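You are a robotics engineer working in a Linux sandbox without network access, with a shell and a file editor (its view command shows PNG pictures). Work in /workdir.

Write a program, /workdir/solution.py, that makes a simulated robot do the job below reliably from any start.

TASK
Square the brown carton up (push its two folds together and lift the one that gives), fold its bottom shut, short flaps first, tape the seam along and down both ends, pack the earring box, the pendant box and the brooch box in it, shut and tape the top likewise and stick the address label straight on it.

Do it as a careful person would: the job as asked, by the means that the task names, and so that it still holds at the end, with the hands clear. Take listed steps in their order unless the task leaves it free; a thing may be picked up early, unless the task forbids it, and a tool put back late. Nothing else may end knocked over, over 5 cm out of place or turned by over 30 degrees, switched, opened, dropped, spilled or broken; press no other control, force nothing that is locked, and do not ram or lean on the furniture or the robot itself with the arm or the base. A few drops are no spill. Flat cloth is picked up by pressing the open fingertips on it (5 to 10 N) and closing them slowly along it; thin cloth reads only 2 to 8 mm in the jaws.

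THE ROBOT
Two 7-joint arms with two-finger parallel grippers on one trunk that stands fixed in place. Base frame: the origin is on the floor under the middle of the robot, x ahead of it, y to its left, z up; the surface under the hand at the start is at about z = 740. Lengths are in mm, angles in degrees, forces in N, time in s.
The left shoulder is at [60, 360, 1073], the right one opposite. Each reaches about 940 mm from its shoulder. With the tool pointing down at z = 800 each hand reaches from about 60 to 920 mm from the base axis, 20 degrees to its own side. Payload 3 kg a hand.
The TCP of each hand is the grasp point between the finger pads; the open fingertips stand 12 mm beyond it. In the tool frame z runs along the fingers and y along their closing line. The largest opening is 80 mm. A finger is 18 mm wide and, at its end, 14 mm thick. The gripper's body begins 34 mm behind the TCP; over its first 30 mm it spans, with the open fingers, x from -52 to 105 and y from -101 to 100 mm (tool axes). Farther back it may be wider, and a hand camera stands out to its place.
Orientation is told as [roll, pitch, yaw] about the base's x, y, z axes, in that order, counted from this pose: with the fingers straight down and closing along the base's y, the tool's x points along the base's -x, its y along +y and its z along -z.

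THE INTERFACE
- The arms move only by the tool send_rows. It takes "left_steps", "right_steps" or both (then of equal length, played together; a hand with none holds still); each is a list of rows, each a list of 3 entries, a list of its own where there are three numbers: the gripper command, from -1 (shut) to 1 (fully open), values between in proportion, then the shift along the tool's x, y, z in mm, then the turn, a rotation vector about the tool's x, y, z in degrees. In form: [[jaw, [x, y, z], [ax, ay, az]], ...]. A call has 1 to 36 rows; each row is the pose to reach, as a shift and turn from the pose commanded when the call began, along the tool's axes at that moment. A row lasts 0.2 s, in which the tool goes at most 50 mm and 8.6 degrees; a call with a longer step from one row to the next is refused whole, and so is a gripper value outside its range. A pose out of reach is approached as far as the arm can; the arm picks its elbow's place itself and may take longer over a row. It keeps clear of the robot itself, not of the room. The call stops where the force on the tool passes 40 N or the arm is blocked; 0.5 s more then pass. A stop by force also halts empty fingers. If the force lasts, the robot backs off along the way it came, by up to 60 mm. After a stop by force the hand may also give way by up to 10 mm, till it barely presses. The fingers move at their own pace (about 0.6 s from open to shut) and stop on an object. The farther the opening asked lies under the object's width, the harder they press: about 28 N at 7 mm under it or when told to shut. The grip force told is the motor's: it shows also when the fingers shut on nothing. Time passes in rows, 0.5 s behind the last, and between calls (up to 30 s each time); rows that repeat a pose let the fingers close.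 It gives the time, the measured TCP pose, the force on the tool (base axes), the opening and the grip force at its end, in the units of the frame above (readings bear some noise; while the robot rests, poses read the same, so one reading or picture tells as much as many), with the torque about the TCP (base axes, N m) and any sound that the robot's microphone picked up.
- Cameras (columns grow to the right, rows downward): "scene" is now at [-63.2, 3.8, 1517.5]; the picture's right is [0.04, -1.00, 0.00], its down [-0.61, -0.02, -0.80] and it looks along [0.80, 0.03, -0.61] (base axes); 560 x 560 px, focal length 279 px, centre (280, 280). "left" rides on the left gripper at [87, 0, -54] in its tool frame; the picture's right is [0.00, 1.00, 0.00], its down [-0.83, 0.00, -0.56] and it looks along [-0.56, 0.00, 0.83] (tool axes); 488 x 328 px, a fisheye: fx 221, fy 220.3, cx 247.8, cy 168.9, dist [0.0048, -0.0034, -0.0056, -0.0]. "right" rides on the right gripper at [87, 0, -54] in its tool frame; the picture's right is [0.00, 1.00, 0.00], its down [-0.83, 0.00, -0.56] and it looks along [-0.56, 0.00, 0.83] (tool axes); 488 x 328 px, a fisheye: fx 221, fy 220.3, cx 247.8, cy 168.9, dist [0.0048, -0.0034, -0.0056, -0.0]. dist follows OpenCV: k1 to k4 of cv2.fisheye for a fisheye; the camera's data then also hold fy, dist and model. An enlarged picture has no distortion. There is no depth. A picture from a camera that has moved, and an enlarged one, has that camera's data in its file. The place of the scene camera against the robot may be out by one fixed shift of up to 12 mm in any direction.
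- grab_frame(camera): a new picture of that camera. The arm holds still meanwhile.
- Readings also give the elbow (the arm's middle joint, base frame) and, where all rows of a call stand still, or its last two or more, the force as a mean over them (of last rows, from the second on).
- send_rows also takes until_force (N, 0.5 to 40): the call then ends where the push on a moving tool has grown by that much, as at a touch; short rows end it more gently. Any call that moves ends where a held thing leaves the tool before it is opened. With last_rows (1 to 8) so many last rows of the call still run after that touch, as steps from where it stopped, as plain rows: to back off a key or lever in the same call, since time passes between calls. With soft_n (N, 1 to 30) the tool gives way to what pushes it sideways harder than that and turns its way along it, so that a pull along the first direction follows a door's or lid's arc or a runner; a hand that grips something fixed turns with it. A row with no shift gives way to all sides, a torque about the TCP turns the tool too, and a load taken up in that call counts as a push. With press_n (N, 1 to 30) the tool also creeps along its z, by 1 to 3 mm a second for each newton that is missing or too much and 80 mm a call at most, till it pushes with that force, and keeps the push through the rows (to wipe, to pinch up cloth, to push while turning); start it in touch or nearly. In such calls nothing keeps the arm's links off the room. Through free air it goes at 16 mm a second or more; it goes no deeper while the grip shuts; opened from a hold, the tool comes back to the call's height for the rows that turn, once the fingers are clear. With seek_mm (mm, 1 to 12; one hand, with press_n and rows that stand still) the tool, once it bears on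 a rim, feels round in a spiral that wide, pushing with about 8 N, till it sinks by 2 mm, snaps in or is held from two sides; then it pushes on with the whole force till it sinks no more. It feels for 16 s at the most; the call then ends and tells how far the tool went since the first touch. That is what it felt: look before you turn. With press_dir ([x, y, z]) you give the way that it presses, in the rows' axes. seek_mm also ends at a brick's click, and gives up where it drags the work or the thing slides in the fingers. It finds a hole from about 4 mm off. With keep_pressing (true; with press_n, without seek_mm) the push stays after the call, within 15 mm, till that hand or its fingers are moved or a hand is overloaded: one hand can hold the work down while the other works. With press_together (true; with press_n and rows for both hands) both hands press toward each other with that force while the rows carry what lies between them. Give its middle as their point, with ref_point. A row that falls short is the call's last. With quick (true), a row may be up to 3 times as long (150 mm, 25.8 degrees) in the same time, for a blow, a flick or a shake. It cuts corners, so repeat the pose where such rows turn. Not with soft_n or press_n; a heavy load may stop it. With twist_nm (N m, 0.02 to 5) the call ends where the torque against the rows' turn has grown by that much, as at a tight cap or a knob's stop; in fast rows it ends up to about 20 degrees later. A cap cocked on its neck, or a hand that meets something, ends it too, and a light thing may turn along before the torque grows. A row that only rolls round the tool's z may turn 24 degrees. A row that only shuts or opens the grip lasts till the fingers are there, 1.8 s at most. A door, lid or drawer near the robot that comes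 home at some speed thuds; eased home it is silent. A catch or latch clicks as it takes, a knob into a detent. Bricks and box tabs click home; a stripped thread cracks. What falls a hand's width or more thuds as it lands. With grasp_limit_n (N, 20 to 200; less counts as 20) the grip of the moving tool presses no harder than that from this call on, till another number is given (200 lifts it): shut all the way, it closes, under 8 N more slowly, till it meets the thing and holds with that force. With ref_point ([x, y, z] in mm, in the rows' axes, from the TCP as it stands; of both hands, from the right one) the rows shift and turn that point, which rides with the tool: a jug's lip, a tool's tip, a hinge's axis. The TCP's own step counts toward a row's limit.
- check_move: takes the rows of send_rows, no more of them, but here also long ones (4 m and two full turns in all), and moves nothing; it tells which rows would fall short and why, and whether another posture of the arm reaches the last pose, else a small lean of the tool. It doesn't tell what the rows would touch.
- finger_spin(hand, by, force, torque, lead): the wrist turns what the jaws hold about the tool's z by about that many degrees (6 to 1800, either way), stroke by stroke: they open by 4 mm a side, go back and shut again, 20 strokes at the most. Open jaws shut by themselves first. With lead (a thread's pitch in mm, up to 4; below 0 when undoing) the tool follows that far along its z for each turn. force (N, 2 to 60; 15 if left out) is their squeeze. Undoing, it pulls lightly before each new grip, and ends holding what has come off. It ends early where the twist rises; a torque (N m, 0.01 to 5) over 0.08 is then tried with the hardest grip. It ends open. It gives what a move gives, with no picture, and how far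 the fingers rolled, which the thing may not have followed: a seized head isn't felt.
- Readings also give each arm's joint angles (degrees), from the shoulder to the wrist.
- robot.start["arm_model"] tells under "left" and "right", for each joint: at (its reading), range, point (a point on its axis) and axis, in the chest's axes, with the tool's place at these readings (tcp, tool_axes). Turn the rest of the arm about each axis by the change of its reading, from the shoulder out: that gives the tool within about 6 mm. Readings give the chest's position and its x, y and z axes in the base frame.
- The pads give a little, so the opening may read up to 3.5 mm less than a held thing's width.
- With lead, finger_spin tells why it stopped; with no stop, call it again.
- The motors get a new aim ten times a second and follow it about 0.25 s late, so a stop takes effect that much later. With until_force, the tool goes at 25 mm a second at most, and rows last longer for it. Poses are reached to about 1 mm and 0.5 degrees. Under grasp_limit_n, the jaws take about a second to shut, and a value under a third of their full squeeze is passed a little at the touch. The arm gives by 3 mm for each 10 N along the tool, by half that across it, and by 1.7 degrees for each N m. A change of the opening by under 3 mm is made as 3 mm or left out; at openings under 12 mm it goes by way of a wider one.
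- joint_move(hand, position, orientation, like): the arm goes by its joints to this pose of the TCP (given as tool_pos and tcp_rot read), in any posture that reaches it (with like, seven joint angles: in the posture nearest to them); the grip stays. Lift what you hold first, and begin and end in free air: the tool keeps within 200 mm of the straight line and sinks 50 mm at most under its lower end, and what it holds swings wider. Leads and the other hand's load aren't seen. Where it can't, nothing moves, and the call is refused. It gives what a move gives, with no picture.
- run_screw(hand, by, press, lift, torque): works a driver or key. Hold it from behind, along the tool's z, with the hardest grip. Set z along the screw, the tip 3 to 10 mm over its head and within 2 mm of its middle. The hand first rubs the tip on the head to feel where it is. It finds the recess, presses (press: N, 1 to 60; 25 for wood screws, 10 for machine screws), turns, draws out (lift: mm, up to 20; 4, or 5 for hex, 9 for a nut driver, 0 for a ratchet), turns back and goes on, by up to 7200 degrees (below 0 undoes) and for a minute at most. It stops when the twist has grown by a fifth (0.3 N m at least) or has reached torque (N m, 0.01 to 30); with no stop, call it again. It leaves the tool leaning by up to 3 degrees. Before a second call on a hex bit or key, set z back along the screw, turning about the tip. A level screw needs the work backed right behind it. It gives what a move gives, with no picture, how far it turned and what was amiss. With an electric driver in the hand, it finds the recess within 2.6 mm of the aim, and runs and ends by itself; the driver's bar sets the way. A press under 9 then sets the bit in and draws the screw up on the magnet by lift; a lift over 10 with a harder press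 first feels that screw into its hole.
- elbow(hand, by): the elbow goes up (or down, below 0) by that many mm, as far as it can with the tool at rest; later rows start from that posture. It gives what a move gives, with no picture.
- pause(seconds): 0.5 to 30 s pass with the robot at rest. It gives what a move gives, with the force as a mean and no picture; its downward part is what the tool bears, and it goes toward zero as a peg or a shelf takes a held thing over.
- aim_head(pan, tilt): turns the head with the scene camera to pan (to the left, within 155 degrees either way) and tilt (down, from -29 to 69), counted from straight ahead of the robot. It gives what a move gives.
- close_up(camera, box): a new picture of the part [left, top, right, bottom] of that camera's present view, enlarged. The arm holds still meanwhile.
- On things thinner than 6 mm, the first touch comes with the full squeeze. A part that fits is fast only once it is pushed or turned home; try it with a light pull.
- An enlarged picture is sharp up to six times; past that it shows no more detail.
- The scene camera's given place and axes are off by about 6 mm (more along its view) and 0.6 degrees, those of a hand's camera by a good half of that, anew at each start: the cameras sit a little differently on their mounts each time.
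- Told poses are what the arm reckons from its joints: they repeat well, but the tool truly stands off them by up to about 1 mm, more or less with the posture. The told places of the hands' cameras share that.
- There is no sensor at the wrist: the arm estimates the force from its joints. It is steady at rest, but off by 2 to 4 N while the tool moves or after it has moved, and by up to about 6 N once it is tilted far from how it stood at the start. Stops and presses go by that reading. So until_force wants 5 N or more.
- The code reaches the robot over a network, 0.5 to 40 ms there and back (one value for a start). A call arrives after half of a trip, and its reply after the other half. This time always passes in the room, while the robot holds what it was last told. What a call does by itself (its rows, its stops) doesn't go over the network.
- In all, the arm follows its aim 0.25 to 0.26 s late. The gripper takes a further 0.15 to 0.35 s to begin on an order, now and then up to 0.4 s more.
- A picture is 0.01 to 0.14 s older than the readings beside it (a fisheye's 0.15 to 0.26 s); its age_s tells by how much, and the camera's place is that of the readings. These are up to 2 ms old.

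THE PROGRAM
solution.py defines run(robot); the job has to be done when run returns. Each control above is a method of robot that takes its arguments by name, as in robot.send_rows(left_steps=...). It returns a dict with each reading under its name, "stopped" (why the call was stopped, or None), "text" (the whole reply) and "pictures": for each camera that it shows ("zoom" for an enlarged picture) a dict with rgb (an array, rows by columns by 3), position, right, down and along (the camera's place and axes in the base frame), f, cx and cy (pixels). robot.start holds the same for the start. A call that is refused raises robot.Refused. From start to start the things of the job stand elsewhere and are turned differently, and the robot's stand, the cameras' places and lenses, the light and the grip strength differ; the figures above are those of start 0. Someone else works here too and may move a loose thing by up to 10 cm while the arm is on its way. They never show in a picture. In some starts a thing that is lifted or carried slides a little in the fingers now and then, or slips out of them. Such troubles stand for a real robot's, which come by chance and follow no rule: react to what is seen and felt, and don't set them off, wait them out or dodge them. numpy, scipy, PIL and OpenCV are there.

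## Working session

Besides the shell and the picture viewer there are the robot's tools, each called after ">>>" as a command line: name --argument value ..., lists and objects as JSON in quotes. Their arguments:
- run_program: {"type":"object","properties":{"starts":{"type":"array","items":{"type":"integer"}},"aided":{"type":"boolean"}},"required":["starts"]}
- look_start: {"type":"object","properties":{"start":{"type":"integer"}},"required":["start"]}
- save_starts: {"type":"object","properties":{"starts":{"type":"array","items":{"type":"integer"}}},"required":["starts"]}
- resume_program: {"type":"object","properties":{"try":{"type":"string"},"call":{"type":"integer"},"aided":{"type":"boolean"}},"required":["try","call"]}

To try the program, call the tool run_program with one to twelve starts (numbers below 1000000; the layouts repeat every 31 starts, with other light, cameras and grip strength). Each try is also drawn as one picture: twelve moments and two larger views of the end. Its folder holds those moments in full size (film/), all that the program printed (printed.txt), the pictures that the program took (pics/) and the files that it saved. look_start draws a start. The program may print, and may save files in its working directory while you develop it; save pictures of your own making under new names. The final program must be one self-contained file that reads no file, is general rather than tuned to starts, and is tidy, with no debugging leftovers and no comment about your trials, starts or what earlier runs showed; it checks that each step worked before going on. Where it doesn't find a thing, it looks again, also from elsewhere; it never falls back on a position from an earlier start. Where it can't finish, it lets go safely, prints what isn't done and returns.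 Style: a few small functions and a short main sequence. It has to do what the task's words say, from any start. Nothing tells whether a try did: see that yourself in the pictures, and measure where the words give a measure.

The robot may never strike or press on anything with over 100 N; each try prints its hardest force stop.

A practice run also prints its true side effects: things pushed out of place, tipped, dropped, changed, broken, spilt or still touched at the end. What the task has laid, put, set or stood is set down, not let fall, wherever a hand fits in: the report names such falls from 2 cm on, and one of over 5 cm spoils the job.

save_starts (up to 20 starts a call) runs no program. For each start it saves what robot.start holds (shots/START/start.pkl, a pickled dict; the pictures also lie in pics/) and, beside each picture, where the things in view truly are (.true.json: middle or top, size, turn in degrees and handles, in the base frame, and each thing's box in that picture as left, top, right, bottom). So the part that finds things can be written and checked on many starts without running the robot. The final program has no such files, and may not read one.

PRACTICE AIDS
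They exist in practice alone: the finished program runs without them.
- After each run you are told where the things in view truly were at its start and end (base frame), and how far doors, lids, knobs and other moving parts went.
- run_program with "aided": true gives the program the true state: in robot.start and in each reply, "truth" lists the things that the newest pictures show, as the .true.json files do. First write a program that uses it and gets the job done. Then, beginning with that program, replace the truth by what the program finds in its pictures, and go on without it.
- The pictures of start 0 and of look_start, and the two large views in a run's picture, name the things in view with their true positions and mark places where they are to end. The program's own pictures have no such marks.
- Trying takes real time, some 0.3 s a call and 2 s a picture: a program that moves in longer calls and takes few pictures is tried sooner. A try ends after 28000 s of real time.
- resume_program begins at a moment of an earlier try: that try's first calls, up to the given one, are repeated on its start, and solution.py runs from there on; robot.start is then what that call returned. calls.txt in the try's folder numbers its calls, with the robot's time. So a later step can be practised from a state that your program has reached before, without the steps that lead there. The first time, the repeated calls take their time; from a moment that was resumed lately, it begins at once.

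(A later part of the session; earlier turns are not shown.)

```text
truly, parts that move: brown carton back bottom flap turns from 90 (shut) to 0 (open) degrees: 0 at the start, 0 to 90.3 on the way, 52.4 at the end; brown carton right bottom flap turns from 90 (shut) to 0 (open) degrees: -0 at the start, -0 to 163.7 on the way, 89.2 at the end; brown carton front bottom flap turns from 90 (shut) to 0 (open) degrees: 0 at the start, 0 to 90.3 on the way, 52.4 at the end; brown carton left bottom flap turns from 90 (shut) to 0 (open) degrees: 0 at the start, 0 to 168 on the way, 89.5 at the end; brown carton back wall turns from 90 (shut) to 0 (open) degrees: 178 at the start, 45 to 178 on the way, 92.6 at the end; brown carton left wall turns from 90 (shut) to 0 (open) degrees: 2 at the start, 2 to 135 on the way, 87.4 at the end; brown carton back top flap turns from 90 (shut) to 0 (open) degrees: 0 at the start, -5.5 to 1.7 on the way, 1.3 at the end; brown carton front top flap turns from 90 (shut) to 0 (open) degrees: 0 at the start, -0.1 to 0.9 on the way, 0.9 at the end
Stopped because the tape gun is not to be seen. Not done: tape the bottom, pack the boxes, fold the top shut, tape the top, stick the label on

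start 95: the program ran to its end; ended at 989 s after 408 calls; force stops 0; side effects: none; picture: runs/061_start95/film.png
truly, at the start (base frame, mm): brown carton middle [668.0, -182.0, 742.0], turned -97.0 degrees; earring box middle [690.0, -5.0, 755.0], turned 87.0 degrees; brown carton inside top [624.0, -177.0, 818.0], turned -97.0 degrees; pendant box middle [674.0, 206.0, 754.0], turned 101.0 degrees; brooch box middle [812.0, -20.0, 756.0], turned -153.0 degrees; address label middle [852.0, 97.0, 815.0], turned -94.0 degrees; brown carton front bottom flap middle [580.0, -171.0, 742.0], turned to 0.0 degrees (shut 90.0, open 0.0); brown carton back bottom flap middle [562.0, -320.0, 751.0], turned to 0.0 degrees (shut 90.0, open 0.0); brown carton left bottom flap middle [588.0, -137.0, 748.0], turned to 0.0 degrees (shut 90.0, open 0.0); brown carton left wall middle [672.0, -147.0, 748.0], turned to 2.0 degrees (shut 90.0, open 0.0); brown carton back wall middle [650.0, -331.0, 751.0], turned to 178.0 degrees (shut 90.0, open 0.0); brown carton left top flap middle [757.0, -157.0, 748.0], turned to 0.0 degrees (shut 90.0, open 0.0); brown carton front top flap middle [756.0, -193.0, 742.0], turned to 0.0 degrees (shut 90.0, open 0.0); brown carton back top flap middle [738.0, -341.0, 751.0], turned to 0.0 degrees (shut 90.0, open 0.0)
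truly, at the end (base frame, mm): brown carton middle [636.0, -254.0, 792.0], turned 175.0 degrees; brooch box middle [640.0, -169.0, 817.0], turned -96.0 degrees; address label middle [638.0, -143.0, 845.0], turned -95.0 degrees; brown carton front top flap middle [639.0, -216.0, 843.0], turned to 90.2 degrees (shut 90.0, open 0.0); red tape gun middle [731.0, -553.0, 769.0], turned 11.0 degrees; brown carton right top flap middle [567.0, -170.0, 839.0], turned to 90.0 degrees (shut 90.0, open 0.0); brown carton right wall middle [529.0, -168.0, 792.0], turned to 88.1 degrees (shut 90.0, open 0.0); brown carton left top flap middle [714.0, -185.0, 839.0], turned to 90.0 degrees (shut 90.0, open 0.0); brown carton back top flap middle [641.0, -138.0, 843.0], turned to 90.3 degrees (shut 90.0, open 0.0)
truly, parts that move: brown carton front bottom flap turns from 90 (shut) to 0 (open) degrees: 0 at the start, 0 to 90.3 on the way, 90 at the end; brown carton back bottom flap turns from 90 (shut) to 0 (open) degrees: 0 at the start, 0 to 90.3 on the way, 90 at the end; brown carton left bottom flap turns from 90 (shut) to 0 (open) degrees: 0 at the start, 0 to 167.1 on the way, 89.7 at the end; brown carton left wall turns from 90 (shut) to 0 (open) degrees: 2 at the start, 2 to 135 on the way, 88.1 at the end; brown carton back wall turns from 90 (shut) to 0 (open) degrees: 178 at the start, 45 to 178 on the way, 91.9 at the end; brown carton left top flap turns from 90 (shut) to 0 (open) degrees: 0 at the start, 0 to 167.3 on the way, 90 at the end; brown carton front top flap turns from 90 (shut) to 0 (open) degrees: 0 at the start, -97.1 to 90.3 on the way, 90.2 at the end; brown carton back top flap turns from 90 (shut) to 0 (open) degrees: 0 at the start, -96.8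 to 90.3 on the way, 90.3 at the end
The carton is packed, taped and labelled.

start 96: the program ran to its end; ended at 1064 s after 450 calls; force stops 0; side effects: none; picture: runs/061_start96/film.png
truly, at the start (base frame, mm): brown carton middle [680.0, -186.0, 742.0], turned -74.0 degrees; earring box middle [620.0, 41.0, 755.0], turned 161.0 degrees; brown carton inside top [637.0, -198.0, 818.0], turned -74.0 degrees; pendant box middle [681.0, 157.0, 754.0], turned 137.0 degrees; brooch box middle [705.0, -12.0, 756.0], turned 13.0 degrees; address label middle [879.0, 11.0, 815.0], turned -98.0 degrees; brown carton back bottom flap middle [635.0, -354.0, 751.0], turned to 0.0 degrees (shut 90.0, open 0.0); brown carton front bottom flap middle [594.0, -210.0, 742.0], turned to 0.0 degrees (shut 90.0, open 0.0); brown carton left bottom flap middle [588.0, -175.0, 748.0], turned to 0.0 degrees (shut 90.0, open 0.0); brown carton back wall middle [720.0, -330.0, 751.0], turned to 178.0 degrees (shut 90.0, open 0.0); brown carton left wall middle [670.0, -152.0, 748.0], turned to 2.0 degrees (shut 90.0, open 0.0); brown carton back top flap middle [806.0, -306.0, 751.0], turned to 0.0 degrees (shut 90.0, open 0.0); brown carton front top flap middle [765.0, -162.0, 742.0], turned to 0.0 degrees (shut 90.0, open 0.0); brown carton left top flap middle [752.0, -129.0, 748.0], turned to 0.0 degrees (shut 90.0, open 0.0)
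truly, at the end (base frame, mm): brown carton middle [633.0, -248.0, 792.0], turned 176.0 degrees; brown carton inside top [638.0, -172.0, 748.0], turned 176.0 degrees; brooch box middle [635.0, -161.0, 817.0], turned 86.0 degrees; address label middle [641.0, -136.0, 845.0], turned -94.0 degrees; brown carton front top flap middle [636.0, -210.0, 843.0], turned to 90.3 degrees (shut 90.0, open 0.0); brown carton right top flap middle [563.0, -165.0, 839.0], turned to 90.0 degrees (shut 90.0, open 0.0); red tape gun middle [724.0, -654.0, 769.0], turned 12.0 degrees; brown carton right wall middle [525.0, -163.0, 792.0], turned to 88.6 degrees (shut 90.0, open 0.0); brown carton front bottom flap middle [636.0, -210.0, 742.0], turned to 90.0 degrees (shut 90.0, open 0.0); brown carton left top flap middle [710.0, -177.0, 839.0], turned to 90.0 degrees (shut 90.0, open 0.0); brown carton back top flap middle [637.0, -133.0, 843.0], turned to 90.3 degrees (shut 90.0, open 0.0)
truly, parts that move: brown carton back bottom flap turns from 90 (shut) to 0 (open) degrees: 0 at the start, 0 to 90.4 on the way, 90 at the end; brown carton front bottom flap turns from 90 (shut) to 0 (open) degrees: 0 at the start, 0 to 90.3 on the way, 90 at the end; brown carton left bottom flap turns from 90 (shut) to 0 (open) degrees: 0 at the start, 0 to 163 on the way, 89.7 at the end; brown carton back wall turns from 90 (shut) to 0 (open) degrees: 178 at the start, 45 to 178 on the way, 91.4 at the end; brown carton left wall turns from 90 (shut) to 0 (open) degrees: 2 at the start, 2 to 135 on the way, 88.6 at the end; brown carton back top flap turns from 90 (shut) to 0 (open) degrees: 0 at the start, -98.4 to 90.4 on the way, 90.3 at the end; brown carton front top flap turns from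 90 (shut) to 0 (open) degrees: 0 at the start, -93.9 to 90.4 on the way, 90.3 at the end; brown carton left top flap turns from 90 (shut) to 0 (open) degrees: 0 at the start, 0 to 162.2 on the way, 90 at the end
The carton is packed, taped and labelled.

start 97: the program ran to its end; ended at 917 s after 392 calls; force stops 2, the hardest at 40 N; side effects: post label is still touched; picture: runs/061_start97/film.png
truly, at the start (base frame, mm): earring box middle [723.0, 204.0, 755.0], turned 68.0 degrees; brown carton inside top [670.0, -120.0, 818.0], turned -90.0 degrees; pendant box middle [587.0, 212.0, 754.0], turned 167.0 degrees; brooch box middle [691.0, 111.0, 756.0], turned 172.0 degrees; address label middle [840.0, 135.0, 815.0], turned -90.0 degrees; brown carton front bottom flap middle [626.0, -120.0, 742.0], turned to 0.0 degrees (shut 90.0, open 0.0); brown carton left bottom flap middle [630.0, -85.0, 748.0], turned to 0.0 degrees (shut 90.0, open 0.0); brown carton back bottom flap middle [626.0, -270.0, 751.0], turned to 0.0 degrees (shut 90.0, open 0.0); brown carton right bottom flap middle [630.0, -305.0, 744.0], turned to -0.0 degrees (shut 90.0, open 0.0); brown carton left wall middle [715.0, -85.0, 748.0], turned to 2.0 degrees (shut 90.0, open 0.0); brown carton back wall middle [715.0, -270.0, 751.0], turned to 178.0 degrees (shut 90.0, open 0.0); brown carton left top flap middle [800.0, -85.0, 748.0], turned to 0.0 degrees (shut 90.0, open 0.0); brown carton front top flap middle [804.0, -120.0, 742.0], turned to 0.0 degrees (shut 90.0, open 0.0); brown carton back top flap middle [804.0, -270.0, 751.0], turned to 0.0 degrees (shut 90.0, open 0.0)
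truly, at the end (base frame, mm): brown carton middle [634.0, -232.0, 792.0], turned 176.0 degrees; address label middle [489.0, 462.0, 983.0], turned -86.0 degrees; brown carton front top flap middle [637.0, -193.0, 843.0], turned to 90.3 degrees (shut 90.0, open 0.0); red tape gun middle [752.0, -523.0, 769.0], turned 10.0 degrees; brown carton right top flap middle [563.0, -148.0, 839.0], turned to 90.0 degrees (shut 90.0, open 0.0); brown carton right wall middle [525.0, -146.0, 792.0], turned to 87.5 degrees (shut 90.0, open 0.0)
truly, parts that move: brown carton front bottom flap turns from 90 (shut) to 0 (open) degrees: 0 at the start, 0 to 90.3 on the way, 90 at the end; brown carton left bottom flap turns from 90 (shut) to 0 (open) degrees: 0 at the start, 0 to 166.4 on the way, 89.7 at the end; brown carton back bottom flap turns from 90 (shut) to 0 (open) degrees: 0 at the start, 0 to 90.3 on the way, 90 at the end; brown carton right bottom flap turns from 90 (shut) to 0 (open) degrees: -0 at the start, -0.1 to 166 on the way, 89.7 at the end; brown carton left wall turns from 90 (shut) to 0 (open) degrees: 2 at the start, 2 to 135 on the way, 87.5 at the end; brown carton back wall turns from 90 (shut) to 0 (open) degrees: 178 at the start, 45 to 178 on the way, 92.5 at the end; brown carton left top flap turns from 90 (shut) to 0 (open) degrees: 0 at the start, 0 to 167.2 on the way, 90 at the end; brown carton front top flap turns from 90 (shut) to 0 (open) degrees: 0 at the start, -96.2 to 90.3 on the way, 90.3 at the end
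Stopped because the label is not to be seen. Not done: stick the label on

start 100: the program ran to its end; ended at 947 s after 398 calls; force stops 0; side effects: none; picture: runs/061_start100/film.png
truly, at the start (base frame, mm): brown carton middle [715.0, -220.0, 742.0], turned -90.0 degrees; earring box middle [597.0, 0.0, 755.0], turned -44.0 degrees; brown carton inside top [670.0, -220.0, 818.0], turned -90.0 degrees; pendant box middle [584.0, 166.0, 754.0], turned -99.0 degrees; brooch box middle [735.0, 62.0, 756.0], turned -167.0 degrees; address label middle [840.0, 35.0, 815.0], turned -90.0 degrees; brown carton back bottom flap middle [626.0, -370.0, 751.0], turned to 0.0 degrees (shut 90.0, open 0.0); brown carton front bottom flap middle [626.0, -220.0, 742.0], turned to 0.0 degrees (shut 90.0, open 0.0); brown carton left bottom flap middle [630.0, -185.0, 748.0], turned to 0.0 degrees (shut 90.0, open 0.0); brown carton back wall middle [715.0, -370.0, 751.0], turned to 178.0 degrees (shut 90.0, open 0.0); brown carton left wall middle [715.0, -185.0, 748.0], turned to 2.0 degrees (shut 90.0, open 0.0); brown carton back top flap middle [804.0, -370.0, 751.0], turned to 0.0 degrees (shut 90.0, open 0.0); label feeder middle [866.0, 35.0, 777.0], turned -90.0 degrees; brown carton front top flap middle [804.0, -220.0, 742.0], turned to 0.0 degrees (shut 90.0, open 0.0); brown carton left top flap middle [800.0, -185.0, 748.0], turned to 0.0 degrees (shut 90.0, open 0.0); red tape gun middle [749.0, -621.0, 769.0], turned 10.0 degrees
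truly, at the end (base frame, mm): brown carton middle [633.0, -248.0, 792.0], turned 177.0 degrees; brown carton inside top [638.0, -171.0, 748.0], turned 177.0 degrees; brooch box middle [635.0, -160.0, 817.0], turned -93.0 degrees; address label middle [640.0, -138.0, 845.0], turned -93.0 degrees; brown carton front top flap middle [635.0, -210.0, 843.0], turned to 90.3 degrees (shut 90.0, open 0.0); brown carton right top flap middle [562.0, -166.0, 839.0], turned to 90.0 degrees (shut 90.0, open 0.0); red tape gun middle [749.0, -617.0, 769.0], turned 12.0 degrees; brown carton right wall middle [524.0, -165.0, 792.0], turned to 88.4 degrees (shut 90.0, open 0.0); brown carton front bottom flap middle [635.0, -210.0, 742.0], turned to 90.0 degrees (shut 90.0, open 0.0); brown carton left top flap middle [709.0, -176.0, 839.0], turned to 90.0 degrees (shut 90.0, open 0.0); brown carton back top flap middle [636.0, -133.0, 843.0], turned to 90.3 degrees (shut 90.0, open 0.0)
truly, parts that move: brown carton back bottom flap turns from 90 (shut) to 0 (open) degrees: 0 at the start, 0 to 90.3 on the way, 90 at the end; brown carton front bottom flap turns from 90 (shut) to 0 (open) degrees: 0 at the start, 0 to 90.3 on the way, 90 at the end; brown carton left bottom flap turns from 90 (shut) to 0 (open) degrees: 0 at the start, 0 to 164 on the way, 89.7 at the end; brown carton back wall turns from 90 (shut) to 0 (open) degrees: 178 at the start, 45 to 178 on the way, 91.6 at the end; brown carton left wall turns from 90 (shut) to 0 (open) degrees: 2 at the start, 2 to 135 on the way, 88.4 at the end; brown carton back top flap turns from 90 (shut) to 0 (open) degrees: 0 at the start, -97.7 to 90.3 on the way, 90.3 at the end; brown carton front top flap turns from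 90 (shut) to 0 (open) degrees: 0 at the start, -95.6 to 90.3 on the way, 90.3 at the end; brown carton left top flap turns from 90 (shut) to 0 (open) degrees: 0 at the start, 0 to 161 on the way, 90 at the end
The carton is packed, taped and labelled.

start 101: the program ran to its end; ended at 967 s after 449 calls; force stops 0; side effects: none; picture: runs/061_start101/film.png
truly, at the start (base frame, mm): brown carton middle [743.0, -186.0, 742.0], turned -96.0 degrees; earring box middle [611.0, 24.0, 755.0], turned 179.0 degrees; brown carton inside top [699.0, -181.0, 818.0], turned -96.0 degrees; pendant box middle [630.0, 181.0, 754.0], turned 76.0 degrees; brooch box middle [747.0, 81.0, 756.0], turned 140.0 degrees; address label middle [869.0, 86.0, 815.0], turned -76.0 degrees; brown carton back bottom flap middle [639.0, -326.0, 751.0], turned to 0.0 degrees (shut 90.0, open 0.0); brown carton back wall middle [728.0, -335.0, 751.0], turned to 178.0 degrees (shut 90.0, open 0.0); brown carton front bottom flap middle [655.0, -177.0, 742.0], turned to 0.0 degrees (shut 90.0, open 0.0); brown carton left bottom flap middle [663.0, -142.0, 748.0], turned to 0.0 degrees (shut 90.0, open 0.0); brown carton left wall middle [747.0, -151.0, 748.0], turned to 2.0 degrees (shut 90.0, open 0.0); brown carton back top flap middle [816.0, -344.0, 751.0], turned to 0.0 degrees (shut 90.0, open 0.0); brown carton front top flap middle [832.0, -195.0, 742.0], turned to 0.0 degrees (shut 90.0, open 0.0); brown carton left top flap middle [832.0, -160.0, 748.0], turned to 0.0 degrees (shut 90.0, open 0.0); red tape gun middle [769.0, -549.0, 769.0], turned 4.0 degrees
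truly, at the end (base frame, mm): brown carton middle [638.0, -240.0, 792.0], turned 175.0 degrees; brooch box middle [644.0, -155.0, 817.0], turned 84.0 degrees; address label middle [642.0, -128.0, 845.0], turned -96.0 degrees; brown carton front top flap middle [641.0, -202.0, 843.0], turned to 90.3 degrees (shut 90.0, open 0.0); brown carton right top flap middle [570.0, -156.0, 839.0], turned to 90.0 degrees (shut 90.0, open 0.0); red tape gun middle [771.0, -545.0, 769.0], turned 5.0 degrees; brown carton right wall middle [531.0, -153.0, 792.0], turned to 88.4 degrees (shut 90.0, open 0.0)
truly, parts that move: brown carton back bottom flap turns from 90 (shut) to 0 (open) degrees: 0 at the start, 0 to 90.3 on the way, 90 at the end; brown carton back wall turns from 90 (shut) to 0 (open) degrees: 178 at the start, 45 to 178 on the way, 91.6 at the end; brown carton front bottom flap turns from 90 (shut) to 0 (open) degrees: 0 at the start, 0 to 90.3 on the way, 90 at the end; brown carton left bottom flap turns from 90 (shut) to 0 (open) degrees: 0 at the start, 0 to 164.9 on the way, 89.7 at the end; brown carton left wall turns from 90 (shut) to 0 (open) degrees: 2 at the start, 2 to 135 on the way, 88.4 at the end; brown carton back top flap turns from 90 (shut) to 0 (open) degrees: 0 at the start, -96.3 to 90.3 on the way, 90.3 at the end; brown carton front top flap turns from 90 (shut) to 0 (open) degrees: 0 at the start, -94.9 to 90.3 on the way, 90.3 at the end; brown carton left top flap turns from 90 (shut) to 0 (open) degrees: 0 at the start, 0 to 162 on the way, 90 at the end
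The carton is packed, taped and labelled.
```

```bash
cd /workdir && python3 brief.py runs/061_start107 runs/061_start93 runs/061_start97 runs/061_start116
```

```text
##### runs/061_start107
#0 look_round 18:05:58
 calibrated True 0.86 
 table Table(front=533, left=311) [623. -177.6 740. ]
#30 bring_near
 plan [3, 5, 0] pull pen r1/35 [798 31 169]; pull pen r1/35 [768 48 169]; pull pen r2/10 [751 18 169]; carr ear l0/0 [583 261 0]; pull pen r2/10 [690 53 169]; carr pen l0/0 [663 261 0];
 plan [3, 5, 0] pull pen r1/35 [768 48 169]; pull pen r2/10 [751 18 169]; carr ear l0/0 [583 261 0]; pull pen r2/10 [690 53 169]; carr pen l0/0 [663 261 0];
 plan [3, 6, 0] pull pen r2/10 [751 18 169]; carr ear l0/0 [583 261 0]; pull pen r2/10 [690 53 169]; carr pen l0/0 [663 261 0];
 plan [3, 6, 0] carr ear l0/0 [583 261 0]; pull pen r2/10 [690 53 169]; carr pen l0/0 [663 261 0];
 plan [0, 6, 0] pull pen r2/10 [690 53 169]; carr pen l0/0 [663 261 0];
 plan [0, 3, 0] carr pen l0/0 [663 261 0];
 plan [0, 0, 0]
 plan [0, 0, 0]
#170 open_up
 plan [0, 0, 0]
#180 square_up #200 stand
 plan [0, 0, 0]
 see #210 s standing [645 -178 -88 -2 -2 0 0] 0.84,0.84,0.85 err [1.4 -0. 0.6]
#210 shut_short_flaps
 see #218 s standing [644 -178 -89 1 88 -1 89] 0.77,0.77,0.77 err [0.9 -0.5 0.3]
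#218 turn_seam_ahead
 see #226 s standing [631 -177 -4 -2 89 2 88] 0.66,0.76,0.73 err [-3.4 0.1 -0.2]
#226 shut_long_flaps
 see #233 s standing [632 -174 -5 45 90 44 90] 0.82,0.82,0.82 err [-3.5 0.2 0.4]
#233 tape
 see #245 s standing [632 -174 -5 44 90 44 90] 0.80,0.80,0.79 err [-3.5 0.2 0.4]
 tape 0
TROUBLE the tape does not run along the seam and down the end lF[2 -1 0]w80 rF[1 -3 0]w80 Bb=41 Fb=52 Lw=88 Rb=88 bro:603,-294,895/169/180 ear:584,261,755/0/0 pen:662,261,754/90/0 bro:623,157,756/-129/0 add:827,145,815/-107/0
 see #285 standing NONE 0.15,0.14,0.12,0.38,0.38,0.37,0.28,0.30,0.24,0.40,0.39,0.40,0.26,0.25,0.25,0.17,0.19,0.21 the standing carton is not to be seen
TROUBLE the standing carton is not to be seen lF[0 0 0]w80 rF[1 -1 -1]w80 Bb=41 Fb=52 Lw=88 Rb=88 bro:603,-294,895/169/180 ear:584,261,755/0/0 pen:662,261,754/90/0 bro:623,157,756/-129/0 add:827,145,815/-107/0
end 18:19:00 18:19:00
Stopped because the standing carton is not to be seen. Not done: tape the bottom, pack the boxes, fold the top shut, tape the top, stick the label on

##### runs/061_start93
#0 look_round 18:06:20
 calibrated True 0.91 
 table Table(front=536, left=310) [626. -172.6 740. ]
#30 bring_near
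 plan [3, 0, 0] carr ear l0/0 [586 260 0];
 plan [0, 0, 0]
 plan [0, 0, 0]
#84 open_up
 plan [0, 0, 0]
#94 square_up
 see #114 s lying [630 -169 -94 77] 0.63 err [1.7 1.1 -0.3]
#114 stand
 plan [0, 0, 0]
 see #124 s standing [649 -172 -94 -1 3 0 3] 0.79,0.75,0.77 err [1.5 -0.8 -0.4]
#124 shut_short_flaps
 see #132 s standing [649 -172 -94 2 87 -1 90] 0.78,0.79,0.78 err [1. -0.7 -0.5]
#132 turn_seam_ahead
 see #140 s standing [635 -172 -5 3 90 -1 88] 0.61,0.79,0.80 err [-2.1 0.7 -0.1]
#140 shut_long_flaps
 see #147 s standing [636 -172 -6 44 90 45 89] 0.83,0.84,0.84 err [-1.7 1.7 -0.2]
#147 tape
 see #159 s standing [636 -171 -6 44 90 45 89] 0.84,0.84,0.84 err [-1.7 1.9 -0.1]
#162 tape_seam:6 lF[-2 -2 8]w32 rF[3 0 -1]w0 Bb=87 Fb=87 Lw=87 bro:647,-96,866/174/90 ear:585,260,755/180/0 pen:721,157,754/-142/0 bro:675,249,756/178/0 add:804,21,815/-90/0 HEARD thud STOP stopped in row 28 (right hand): the held thing left the tool; the comm
TROUBLE a move was stopped: stopped in row 28 (right hand): the held thing left the tool; the commanded pose is now the measured one lF[-2 -2 8]w32 rF[3 0 -1]w0 Bb=87 Fb=87 Lw=87 bro:647,-96,866/174/90 ear:585,260,755/180/0 pen:721,157,754/-142/0 bro:675,249,7
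 see #171 s standing [636 -171 -6 52 90 52 90] 0.83,0.84,0.83 err [-2.3 1.6 -0.2]
 see #174 red tape gun NONE None
 see #177 red tape gun NONE None
 see #180 red tape gun NONE None
 see #183 red tape gun NONE None
TROUBLE the tape gun is not to be seen lF[0 -2 -1]w79 rF[1 0 0]w52 Bb=52 Fb=52 Lw=87 bro:646,-96,866/174/90 ear:585,260,755/180/0 pen:721,157,754/-142/0 bro:675,249,756/178/0 add:804,21,815/-90/0 red:848,-526,767/154/176
end 18:13:53 18:13:53
Stopped because the tape gun is not to be seen. Not done: tape the bottom, pack the boxes, fold the top shut, tape the top, stick the label on

##### runs/061_start97
#0 look_round 18:06:21
 calibrated True 0.91 
 table Table(front=533, left=361) [623. -155.6 740. ]
#30 bring_near
 plan [2, 0, 3] carr ear l0/0 [583 311 90]; carr bro l0/0 [663 311 90];
 plan [0, 0, 3] carr bro l0/0 [663 311 90];
 plan [0, 0, 0]
#102 open_up
 plan [0, 0, 0]
#112 square_up
#115 break_creases:18 lF[-1 8 -1]w80 rF[3 -11 2]w37 Lw=55 bro:627,-130,752/-89/6 ear:583,312,755/0/0 pen:587,212,754/167/0 bro:663,312,756/90/0 add:840,135,815/-90/0 STOP stopped in row 22 (left hand): the force on the tool passed its limit at 40 N (the readin
TROUBLE a move was stopped: stopped in row 22 (left hand): the force on the tool passed its limit at 40 N (the readings are from after the stop); the commanded pose is now the measured one lF[-1 8 -1]w80 rF[3 -11 2]w37 Lw=55 bro:627,-130,752/-89/6 ear:583,312,
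#146 stand
 plan [0, 0, 0]
 see #156 s standing [646 -156 -89 -3 -2 -1 -3] 0.72,0.82,0.81 err [1.6 -1. 0.4]
#156 shut_short_flaps
 see #164 s standing [645 -156 -89 1 88 -2 89] 0.82,0.82,0.82 err [1. -1.9 0.2]
#164 turn_seam_ahead
 see #172 s standing [633 -154 -4 3 88 -2 89] 0.68,0.78,0.77 err [-3.4 0.1 0.1]
#172 shut_long_flaps
 see #179 s standing [635 -154 -5 44 89 44 90] 0.73,0.88,0.88 err [-2.6 -0.2 0.4]
#179 tape
 see #191 s standing [635 -154 -5 44 90 44 90] 0.87,0.87,0.88 err [-2.6 -0.2 0.4]
#205 tape_seam:19 HEARD snap
 tape 62
 see #217 s standing [635 -155 -4] 0.82,0.81,0.73 err [-4. -0.1 -0.1]
#217 turn_upright
 plan [0, 0, 0]
 see #234 s standing [635 -154 -6 3 -2 1 2] 0.66,0.77,0.69 err [3.8 -1. 0.6]
#234 open_wide
 see #241 s standing [634 -154 -6 -48 -3 -47 3] 0.89,0.89,0.89 err [1.8 -0.2 -0.1]
#241 earring
 plan [0, 0, 0]
 see #250 s standing [591 -94 -92 -48 3 -36 2] 0.81,0.82,0.76 err [-0.3 -3.9 0.2]
 plan [0, 0, 0]
 see #260 s standing [591 -94 -92 -48 3 -37 2] 0.81,0.85,0.82 err [-0.5 -3.5 0.1]
 see #267 s standing [591 -94 -92 -48 3 -32 2] 0.77,0.81,0.82 err [-0.3 -3.8 0.1]
#267 pendant
 plan [0, 0]
 see #277 s standing [591 -94 -92 -48 3 -34 3] 0.81,0.81,0.85 err [-0.3 -3.4 0. ]
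 see #284 s standing [591 -94 -92 -48 3 -35 5] 0.79,0.83,0.84 err [-0.3 -3.4 0.1]
#284 brooch
 plan [0]
 see #294 s standing [591 -94 -92 -48 3 -29 2] 0.80,0.83,0.80 err [-0.2 -3.5 0.1]
 see #301 s standing [591 -94 -92 -48 3 -35 2] 0.77,0.87,0.84 err [-0.3 -3.6 0.1]
#301 shut_short_flaps
 see #309 s standing [591 -94 -93 -48 88 -31 91] 0.89,0.89,0.90 err [-0.4 -3.7 0.5]
#309 turn_seam_ahead
 see #318 s standing [635 -155 -4 -47 89 -48 90] 0.91,0.92,0.90 err [-2.7 0.5 0.1]
#318 shut_long_flaps
 see #325 s standing [636 -154 -4 41 89 40 90] 0.85,0.87,0.87 err [-3.1 0.1 -0.1]
#325 tape
 see #337 s standing [636 -155 -4 41 89 40 90] 0.77,0.87,0.86 err [-3.2 -0.1 -0.2]
#351 tape_seam:19 HEARD snap
 tape 70
 see #363 s standing [636 -155 -4] 0.74,0.81,0.81 err [-3.2 0.7 0.1]
#363 push_gun_back #363 put_label_on
 see #364 address label NONE 0.33 None
#368 take_label:8 lF[4 0 7]w0 rF[0 0 0]w79 Bt=90 Ft=90 Lt=90 Lw=87 Rt=90 bro:634,-232,792/176/90 ear:637,-143,759/-4/0 pen:638,-145,788/175/0 bro:638,-145,817/86/0 add:837,135,839/-90/41 STOP stopped in row 8 (left hand): the force on the tool passed its limit
TROUBLE a move was stopped: stopped in row 8 (left hand): the force on the tool passed its limit at 40 N (the readings are from after the stop); the commanded pose is now the measured one lF[4 0 7]w0 rF[0 0 0]w79 Bt=90 Ft=90 Lt=90 Lw=87 Rt=90 bro:634,-232,792/
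 see #376 s standing [636 -155 -4] 0.76,0.81,0.82 err [-3.2 0.6 0.1]
 see #377 address label NONE 0.33 None
 see #386 address label NONE 0.32,0.50,0.63,0.32,0.48,0.36 the label is not to be seen
TROUBLE the label is not to be seen lF[2 -1 0]w80 rF[0 0 1]w79 Ft=90 Rt=90 bro:634,-232,792/176/90 ear:637,-143,759/-4/0 pen:638,-145,788/175/0 bro:638,-145,817/86/0 add:488,476,985/0/76 red:752,-523,769/10/0
end 18:27:26 18:27:26
Stopped because the label is not to be seen. Not done: stick the label on

##### runs/061_start116
#0 look_round 18:06:21
 calibrated True 0.88 
 table Table(front=585, left=221) [675. -136. 740.]
#30 bring_near
 plan [6, 2, 5] pull ear r2/10 [697 30 63]; pull bro l1/35 [860 -42 0];
 plan [3, 2, 5] pull bro l1/35 [860 -42 0];
 plan [3, 2, 2]
 plan [3, 2, 2]
#165 open_up
 plan [3, 2, 2]
#171 raise_fold:15 lF[-6 1 33]w79 rF[-1 -12 2]w80 Lw=84 bro:677,-147,752/-90/5 ear:694,34,755/153/0 pen:696,188,754/-93/0 bro:861,-42,756/-3/0 add:838,142,815/-83/0
#175 square_up #196 stand
 see #197 brooch box NONE 0.65,0.61,0.65,0.54,0.54,0.64 None
 see #201 l brooch box [673 187 88] 0.73,0.55,0.39,0.74,0.58,0.42 err [-188.3 229.5 -88.9]
 plan [3, 2, 0]
 see #226 s standing [694 -136 -88 -1 -2 -2 1] 0.85,0.85,0.83 err [1.7 -4.7 0.1]
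#226 shut_short_flaps
 see #234 s standing [694 -137 -88 2 87 -2 89] 0.81,0.81,0.81 err [1.8 -1.6 -0.3]
#234 turn_seam_ahead
 see #242 s standing [684 -136 -13 3 89 -1 87] 0.68,0.77,0.75 err [-1.4 -0.1 -0.3]
#242 shut_long_flaps
 see #249 s standing [685 -136 -14 43 88 44 89] 0.85,0.85,0.86 err [-0.5 0.9 0.1]
#249 tape
 see #275 s standing [685 -136 -14 43 88 43 89] 0.85,0.85,0.85 err [-0.6 0.7 -0. ]
#289 tape_seam:19 HEARD snap
 tape 62
 see #301 s standing [685 -135 -14] 0.69,0.69,0.64 err [-1.2 -0. 0.3]
#301 turn_upright
 plan [3, 2, 5]
 see #333 s standing [687 -135 -15 2 -2 -1 3] 0.59,0.67,0.68 err [2.8 -1.2 -0. ]
#333 open_wide
 see #340 s standing [686 -135 -15 -48 -3 -47 3] 0.87,0.88,0.88 err [1.8 -0.3 -0.3]
#340 earring
 see #341 brooch box NONE 0.65,0.39,0.65,0.54,0.48,0.62 None
 see #345 l brooch box [858 -41 179] 0.74,0.60,0.42,0.55,0.72,0.55 err [-3.3 0.6 2.3]
 plan [6, 2, 5]
 see #354 s standing [644 -21 -92 -48 -2 -48 1] 0.84,0.85,0.85 err [1. -2.5 -0.1]
 see #355 earring box NONE 0.58,0.66,0.57,0.55,0.21,0.40 None
 see #355 s brooch box [674 186 86] 0.64,0.64,0.54,0.53,0.66,0.70 err [-187.4 227.8 89.2]
 see #359 earring box NONE 0.39,0.40,0.26,0.52,0.42,0.40 None
 see #363 earring box NONE 0.38,0.39,0.39,0.55,0.41,0.38 None
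TROUBLE not to be seen: earring box lF[-2 -2 0]w80 rF[1 -3 -1]w79 bro:720,-21,792/-92/90 ear:751,59,755/88/0 pen:696,188,754/-93/0 bro:861,-42,756/-3/0 add:838,142,815/-83/0
end 18:29:49 18:29:49
Stopped because not to be seen: earring box. Not done: pack the boxes, fold the top shut, tape the top, stick the label on
```

```bash
cd /workdir && grep -n -A32 "== #233 tape" runs/061_start107/log.txt | cut -c1-260 | sed 's/ear:[^ ]* pen:[^ ]* bro:[^ ]* add:[^ ]*//' ; echo; grep -A20 "== #147 tape" runs/061_start93/log.txt | cut -c1-330 | sed 's/ear:[^ ]* pen:[^ ]* bro:[^ ]* add:[^ ]*//'
```

```text
188:== #233 tape t=451 18:14:57
189-#234 gun:3 lF[-1 0 -2]w79 rF[0 0 -1]w52 Bb=44 Fb=44 Lw=87 bro:642,-98,866/175/90  red:814,-603,769/6/0  
190-   see #236 r red tape gun [ 807 -601    6]  err [-6.7  2.  -0.1]
191-#237 gun:6 lF[0 1 -1]w79 rF[1 -1 0]w52 Bb=44 Lw=87 bro:642,-98,866/175/90  red:814,-603,769/6/0  
192-   see #239 r red tape gun [ 808 -604    7]  err [-5.8 -1.   0.6]
193-#240 take:2 lF[1 0 0]w79 rF[-1 -1 2]w52 Bb=44 Lw=87 bro:642,-98,866/175/90  red:814,-603,769/6/0  
194-#241 take:3 lF[1 0 0]w79 rF[0 0 1]w52  bro:642,-98,866/175/90  red:814,-603,769/6/0  
195-#242 grip:5 lF[1 0 0]w79 rF[0 0 3]w22  bro:642,-98,866/175/90  red:814,-602,769/6/0  
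196-#243 take:6 lF[1 0 0]w79 rF[1 -1 -4]w22 Lw=87 bro:642,-98,866/175/90  red:814,-602,779/7/4  
197-#244 tape:8 lF[0 0 0]w79 rF[2 -2 -5]w22 Bb=44 bro:642,-98,866/175/90  red:662,-607,986/0/18  
198-   see #245 s standing [ 632 -174   -5   44   90   44   90] 0.80,0.80,0.79 err [-3.5  0.2  0.4]
199-#246 hold_long_flaps:7 lF[0 0 0]w79 rF[2 -3 -2]w22 Bb=44 Fb=44 Lw=87 bro:642,-98,866/175/90  red:663,-607,986/0/18  
200-#247 hold_long_flaps:8 lF[-1 0 14]w31 rF[2 -2 -3]w22  bro:641,-100,866/175/90  red:662,-607,986/0/18  
201-#248 tape_seam:6 lF[-1 -1 14]w31 rF[-3 1 -8]w22  bro:641,-100,866/175/90  red:845,-178,1004/113/108  
202-#249 tape_seam:7 lF[-2 0 14]w31 rF[-1 -2 -6]w22  bro:641,-100,866/175/90  red:827,-177,1005/107/107  
203-#250 tape_seam:8 lF[-2 0 14]w31 rF[-1 0 -6]w22  bro:641,-100,866/175/90  red:828,-178,1043/108/107  
204-#251 tape_seam:9 lF[-1 0 14]w31 rF[-2 0 2]w27  bro:641,-99,866/175/90  red:730,-167,1076/48/111  
205-#252 tape_seam:10 lF[0 0 0]w29 rF[-2 0 2]w27 Bb=70 Ft=1 bro:642,-97,866/175/90  red:730,-166,1076/49/111  
206-#253 tape_seam:11 lF[0 -1 0]w29 rF[-4 1 4]w27 Bb=53 Ft=2 Lw=92 bro:652,-62,866/156/90  red:729,-166,1075/51/112  
207-#255 tape_seam:12 lF[0 0 -1]w29 rF[-4 2 -2]w24 Bb=42 Fb=81 Lw=90 bro:638,-64,867/162/90  red:474,-148,1064/18/102  
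208-#256 tape_seam:15 lF[2 0 3]w80 rF[-2 0 -1]w22 Bb=37 Lw=89 bro:626,-65,866/167/90  red:473,-152,1060/14/100  
209-#257 tape_seam:16 lF[-3 1 26]w80 rF[-2 0 -2]w22 Bb=38 Lb=92 Lw=89 Rb=92 bro:626,-66,866/167/90  red:472,-152,1060/14/100  
210-#258 tape_seam:17 lF[-2 1 25]w80 rF[-7 0 2]w28 Bb=42 Lb=97 Lw=89 Rb=95 bro:626,-66,866/167/90  red:416,-145,1004/13/93  
211-#259 tape_seam:19 lF[-2 2 24]w80 rF[-3 0 3]w30 Bb=49 Lb=102 Lw=89 Rb=98 bro:626,-65,866/167/90  red:469,-149,1037/15/99  
212-#260 tape_seam:20 lF[-2 3 25]w80 rF[-4 0 0]w31 Bb=41 Lb=102 Lw=89 Rb=98 bro:626,-65,866/167/90  red:432,-147,1036/14/98  
213-#261 tape_seam:21 lF[1 2 -1]w80 rF[-4 1 -5]w28 Bb=40 Fb=53 Lb=88 Lw=88 Rb=102 bro:640,-173,917/140/114  red:443,-283,1043/40/117  
214-#262 tape:12 lF[1 2 0]w80 rF[1 0 -4]w27 Fb=52 Lw=88 bro:603,-294,895/169/180  red:653,-598,972/16/36  
215-#263 put_down:2 lF[0 1 1]w80 rF[2 -2 -3]w22 Fb=52 Lw=88 bro:603,-294,895/169/180  red:815,-603,788/6/7  
216-#264 put_down:3 lF[0 1 1]w80 rF[1 -2 0]w22 Fb=52 Lw=88 bro:603,-294,895/169/180  red:817,-602,769/6/0  
217-#265 grip:5 lF[0 1 1]w80 rF[2 -2 1]w52 Fb=52 Lw=88 bro:603,-294,895/169/180  red:816,-602,769/6/0  
218-#266 put_down:5 lF[1 1 1]w80 rF[2 -1 -1]w52 Fb=52 Lw=88 bro:603,-294,895/169/180  red:816,-602,769/6/0  
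219-#267 park:3 lF[0 1 -1]w80 rF[0 0 1]w80 Bb=41 Fb=52 Lw=88 Rb=88 bro:603,-294,895/169/180   
220-   tape 0

== #147 tape t=322 18:12:29
#148 gun:3 lF[1 -2 1]w80 rF[2 2 0]w52 Bb=44 Fb=44 Lw=87 Rb=88 bro:646,-97,866/174/90  red:725,-542,769/9/0  
   see #150 r red tape gun [ 720 -542   10]  err [-5.  -0.3  0.6]
#151 gun:6 lF[0 -1 0]w80 rF[0 1 1]w52 Bb=44 Fb=44 Lw=87 Rb=88 bro:646,-97,866/174/90  red:725,-542,769/9/0  
   see #153 r red tape gun [ 720 -543   10]  err [-5.  -0.7  0.9]
#154 take:2 lF[0 -1 -1]w80 rF[1 2 0]w52 Bb=44 Lw=87 Rb=88 bro:646,-97,866/174/90  red:725,-542,769/9/0  
#155 take:3 lF[0 -1 -1]w80 rF[1 1 1]w52 Bb=44 Lw=87 bro:646,-97,866/174/90  red:725,-542,769/9/0  
#156 grip:5 lF[0 -1 -1]w80 rF[0 0 0]w22 Bb=44 Lw=87 bro:646,-97,866/174/90  red:725,-541,769/10/0  
#157 take:6 lF[0 -2 -1]w80 rF[-1 1 -5]w22 Bb=44 Lw=87 Rb=88 bro:646,-97,866/174/90  red:725,-541,784/10/0  
#158 tape:8 lF[-1 -2 0]w80 rF[0 0 -5]w22 Bb=44 Fb=44 Lw=87 Rb=88 bro:646,-97,866/174/90  red:663,-548,1000/0/0  
   see #159 s standing [ 636 -171   -6   44   90   45   89] 0.84,0.84,0.84 err [-1.7  1.9 -0.1]
#160 hold_long_flaps:7 lF[2 -2 2]w80 rF[0 1 -5]w22 Bb=44 Fb=44 Lw=87 Rb=88 bro:646,-97,866/174/90  red:663,-548,1000/0/0  
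#161 hold_long_flaps:8 lF[-2 1 16]w31 rF[1 0 -4]w22  bro:646,-95,866/174/90  red:662,-548,1000/0/0  
#162 tape_seam:6 lF[-2 -2 8]w32 rF[3 0 -1]w0 Bb=87 Fb=87 Lw=87 bro:647,-96,866/174/90  HEARD thud STOP stopped in row 28 (right hand): the held thing left the tool; the commanded pose is now the measured one
TROUBLE a move was stopped: stopped in row 28 (right hand): the held thing left the tool; the commanded pose is now the measured one lF[-2 -2 8]w32 rF[3 0 -1]w0 Bb=87 Fb=87 Lw=87 bro:647,-96,866/174/90 
#164 grip:5 lF[-3 -3 6]w44 rF[2 0 -1]w0 Bb=84 Bt=1 Fb=84 Lw=87 bro:647,-96,866/174/90   
#165 let_go:6 lF[0 -2 2]w44 rF[3 0 -1]w0 Bb=52 Fb=52 Lw=87 bro:646,-96,866/174/90   
#166 grip:5 lF[0 -2 2]w44 rF[3 0 -1]w12 Bb=52 Fb=52 Lw=87 bro:646,-96,866/174/90   
#167 let_go:6 lF[0 -2 2]w44 rF[2 0 -1]w12 Bb=52 Fb=52 Lw=87 bro:646,-96,866/174/90   
#168 park:3 lF[0 -4 -1]w79 rF[2 1 -2]w77 Bb=52 Fb=52 Lw=87 bro:646,-96,866/174/90  red:848,-526,767/154/176  
#170 park:3 lF[2 -1 0]w79 rF[1 0 -1]w77 Bb=52 Fb=52 Lw=87 bro:646,-96,866/174/90  red:848,-526,767/154/176  
```

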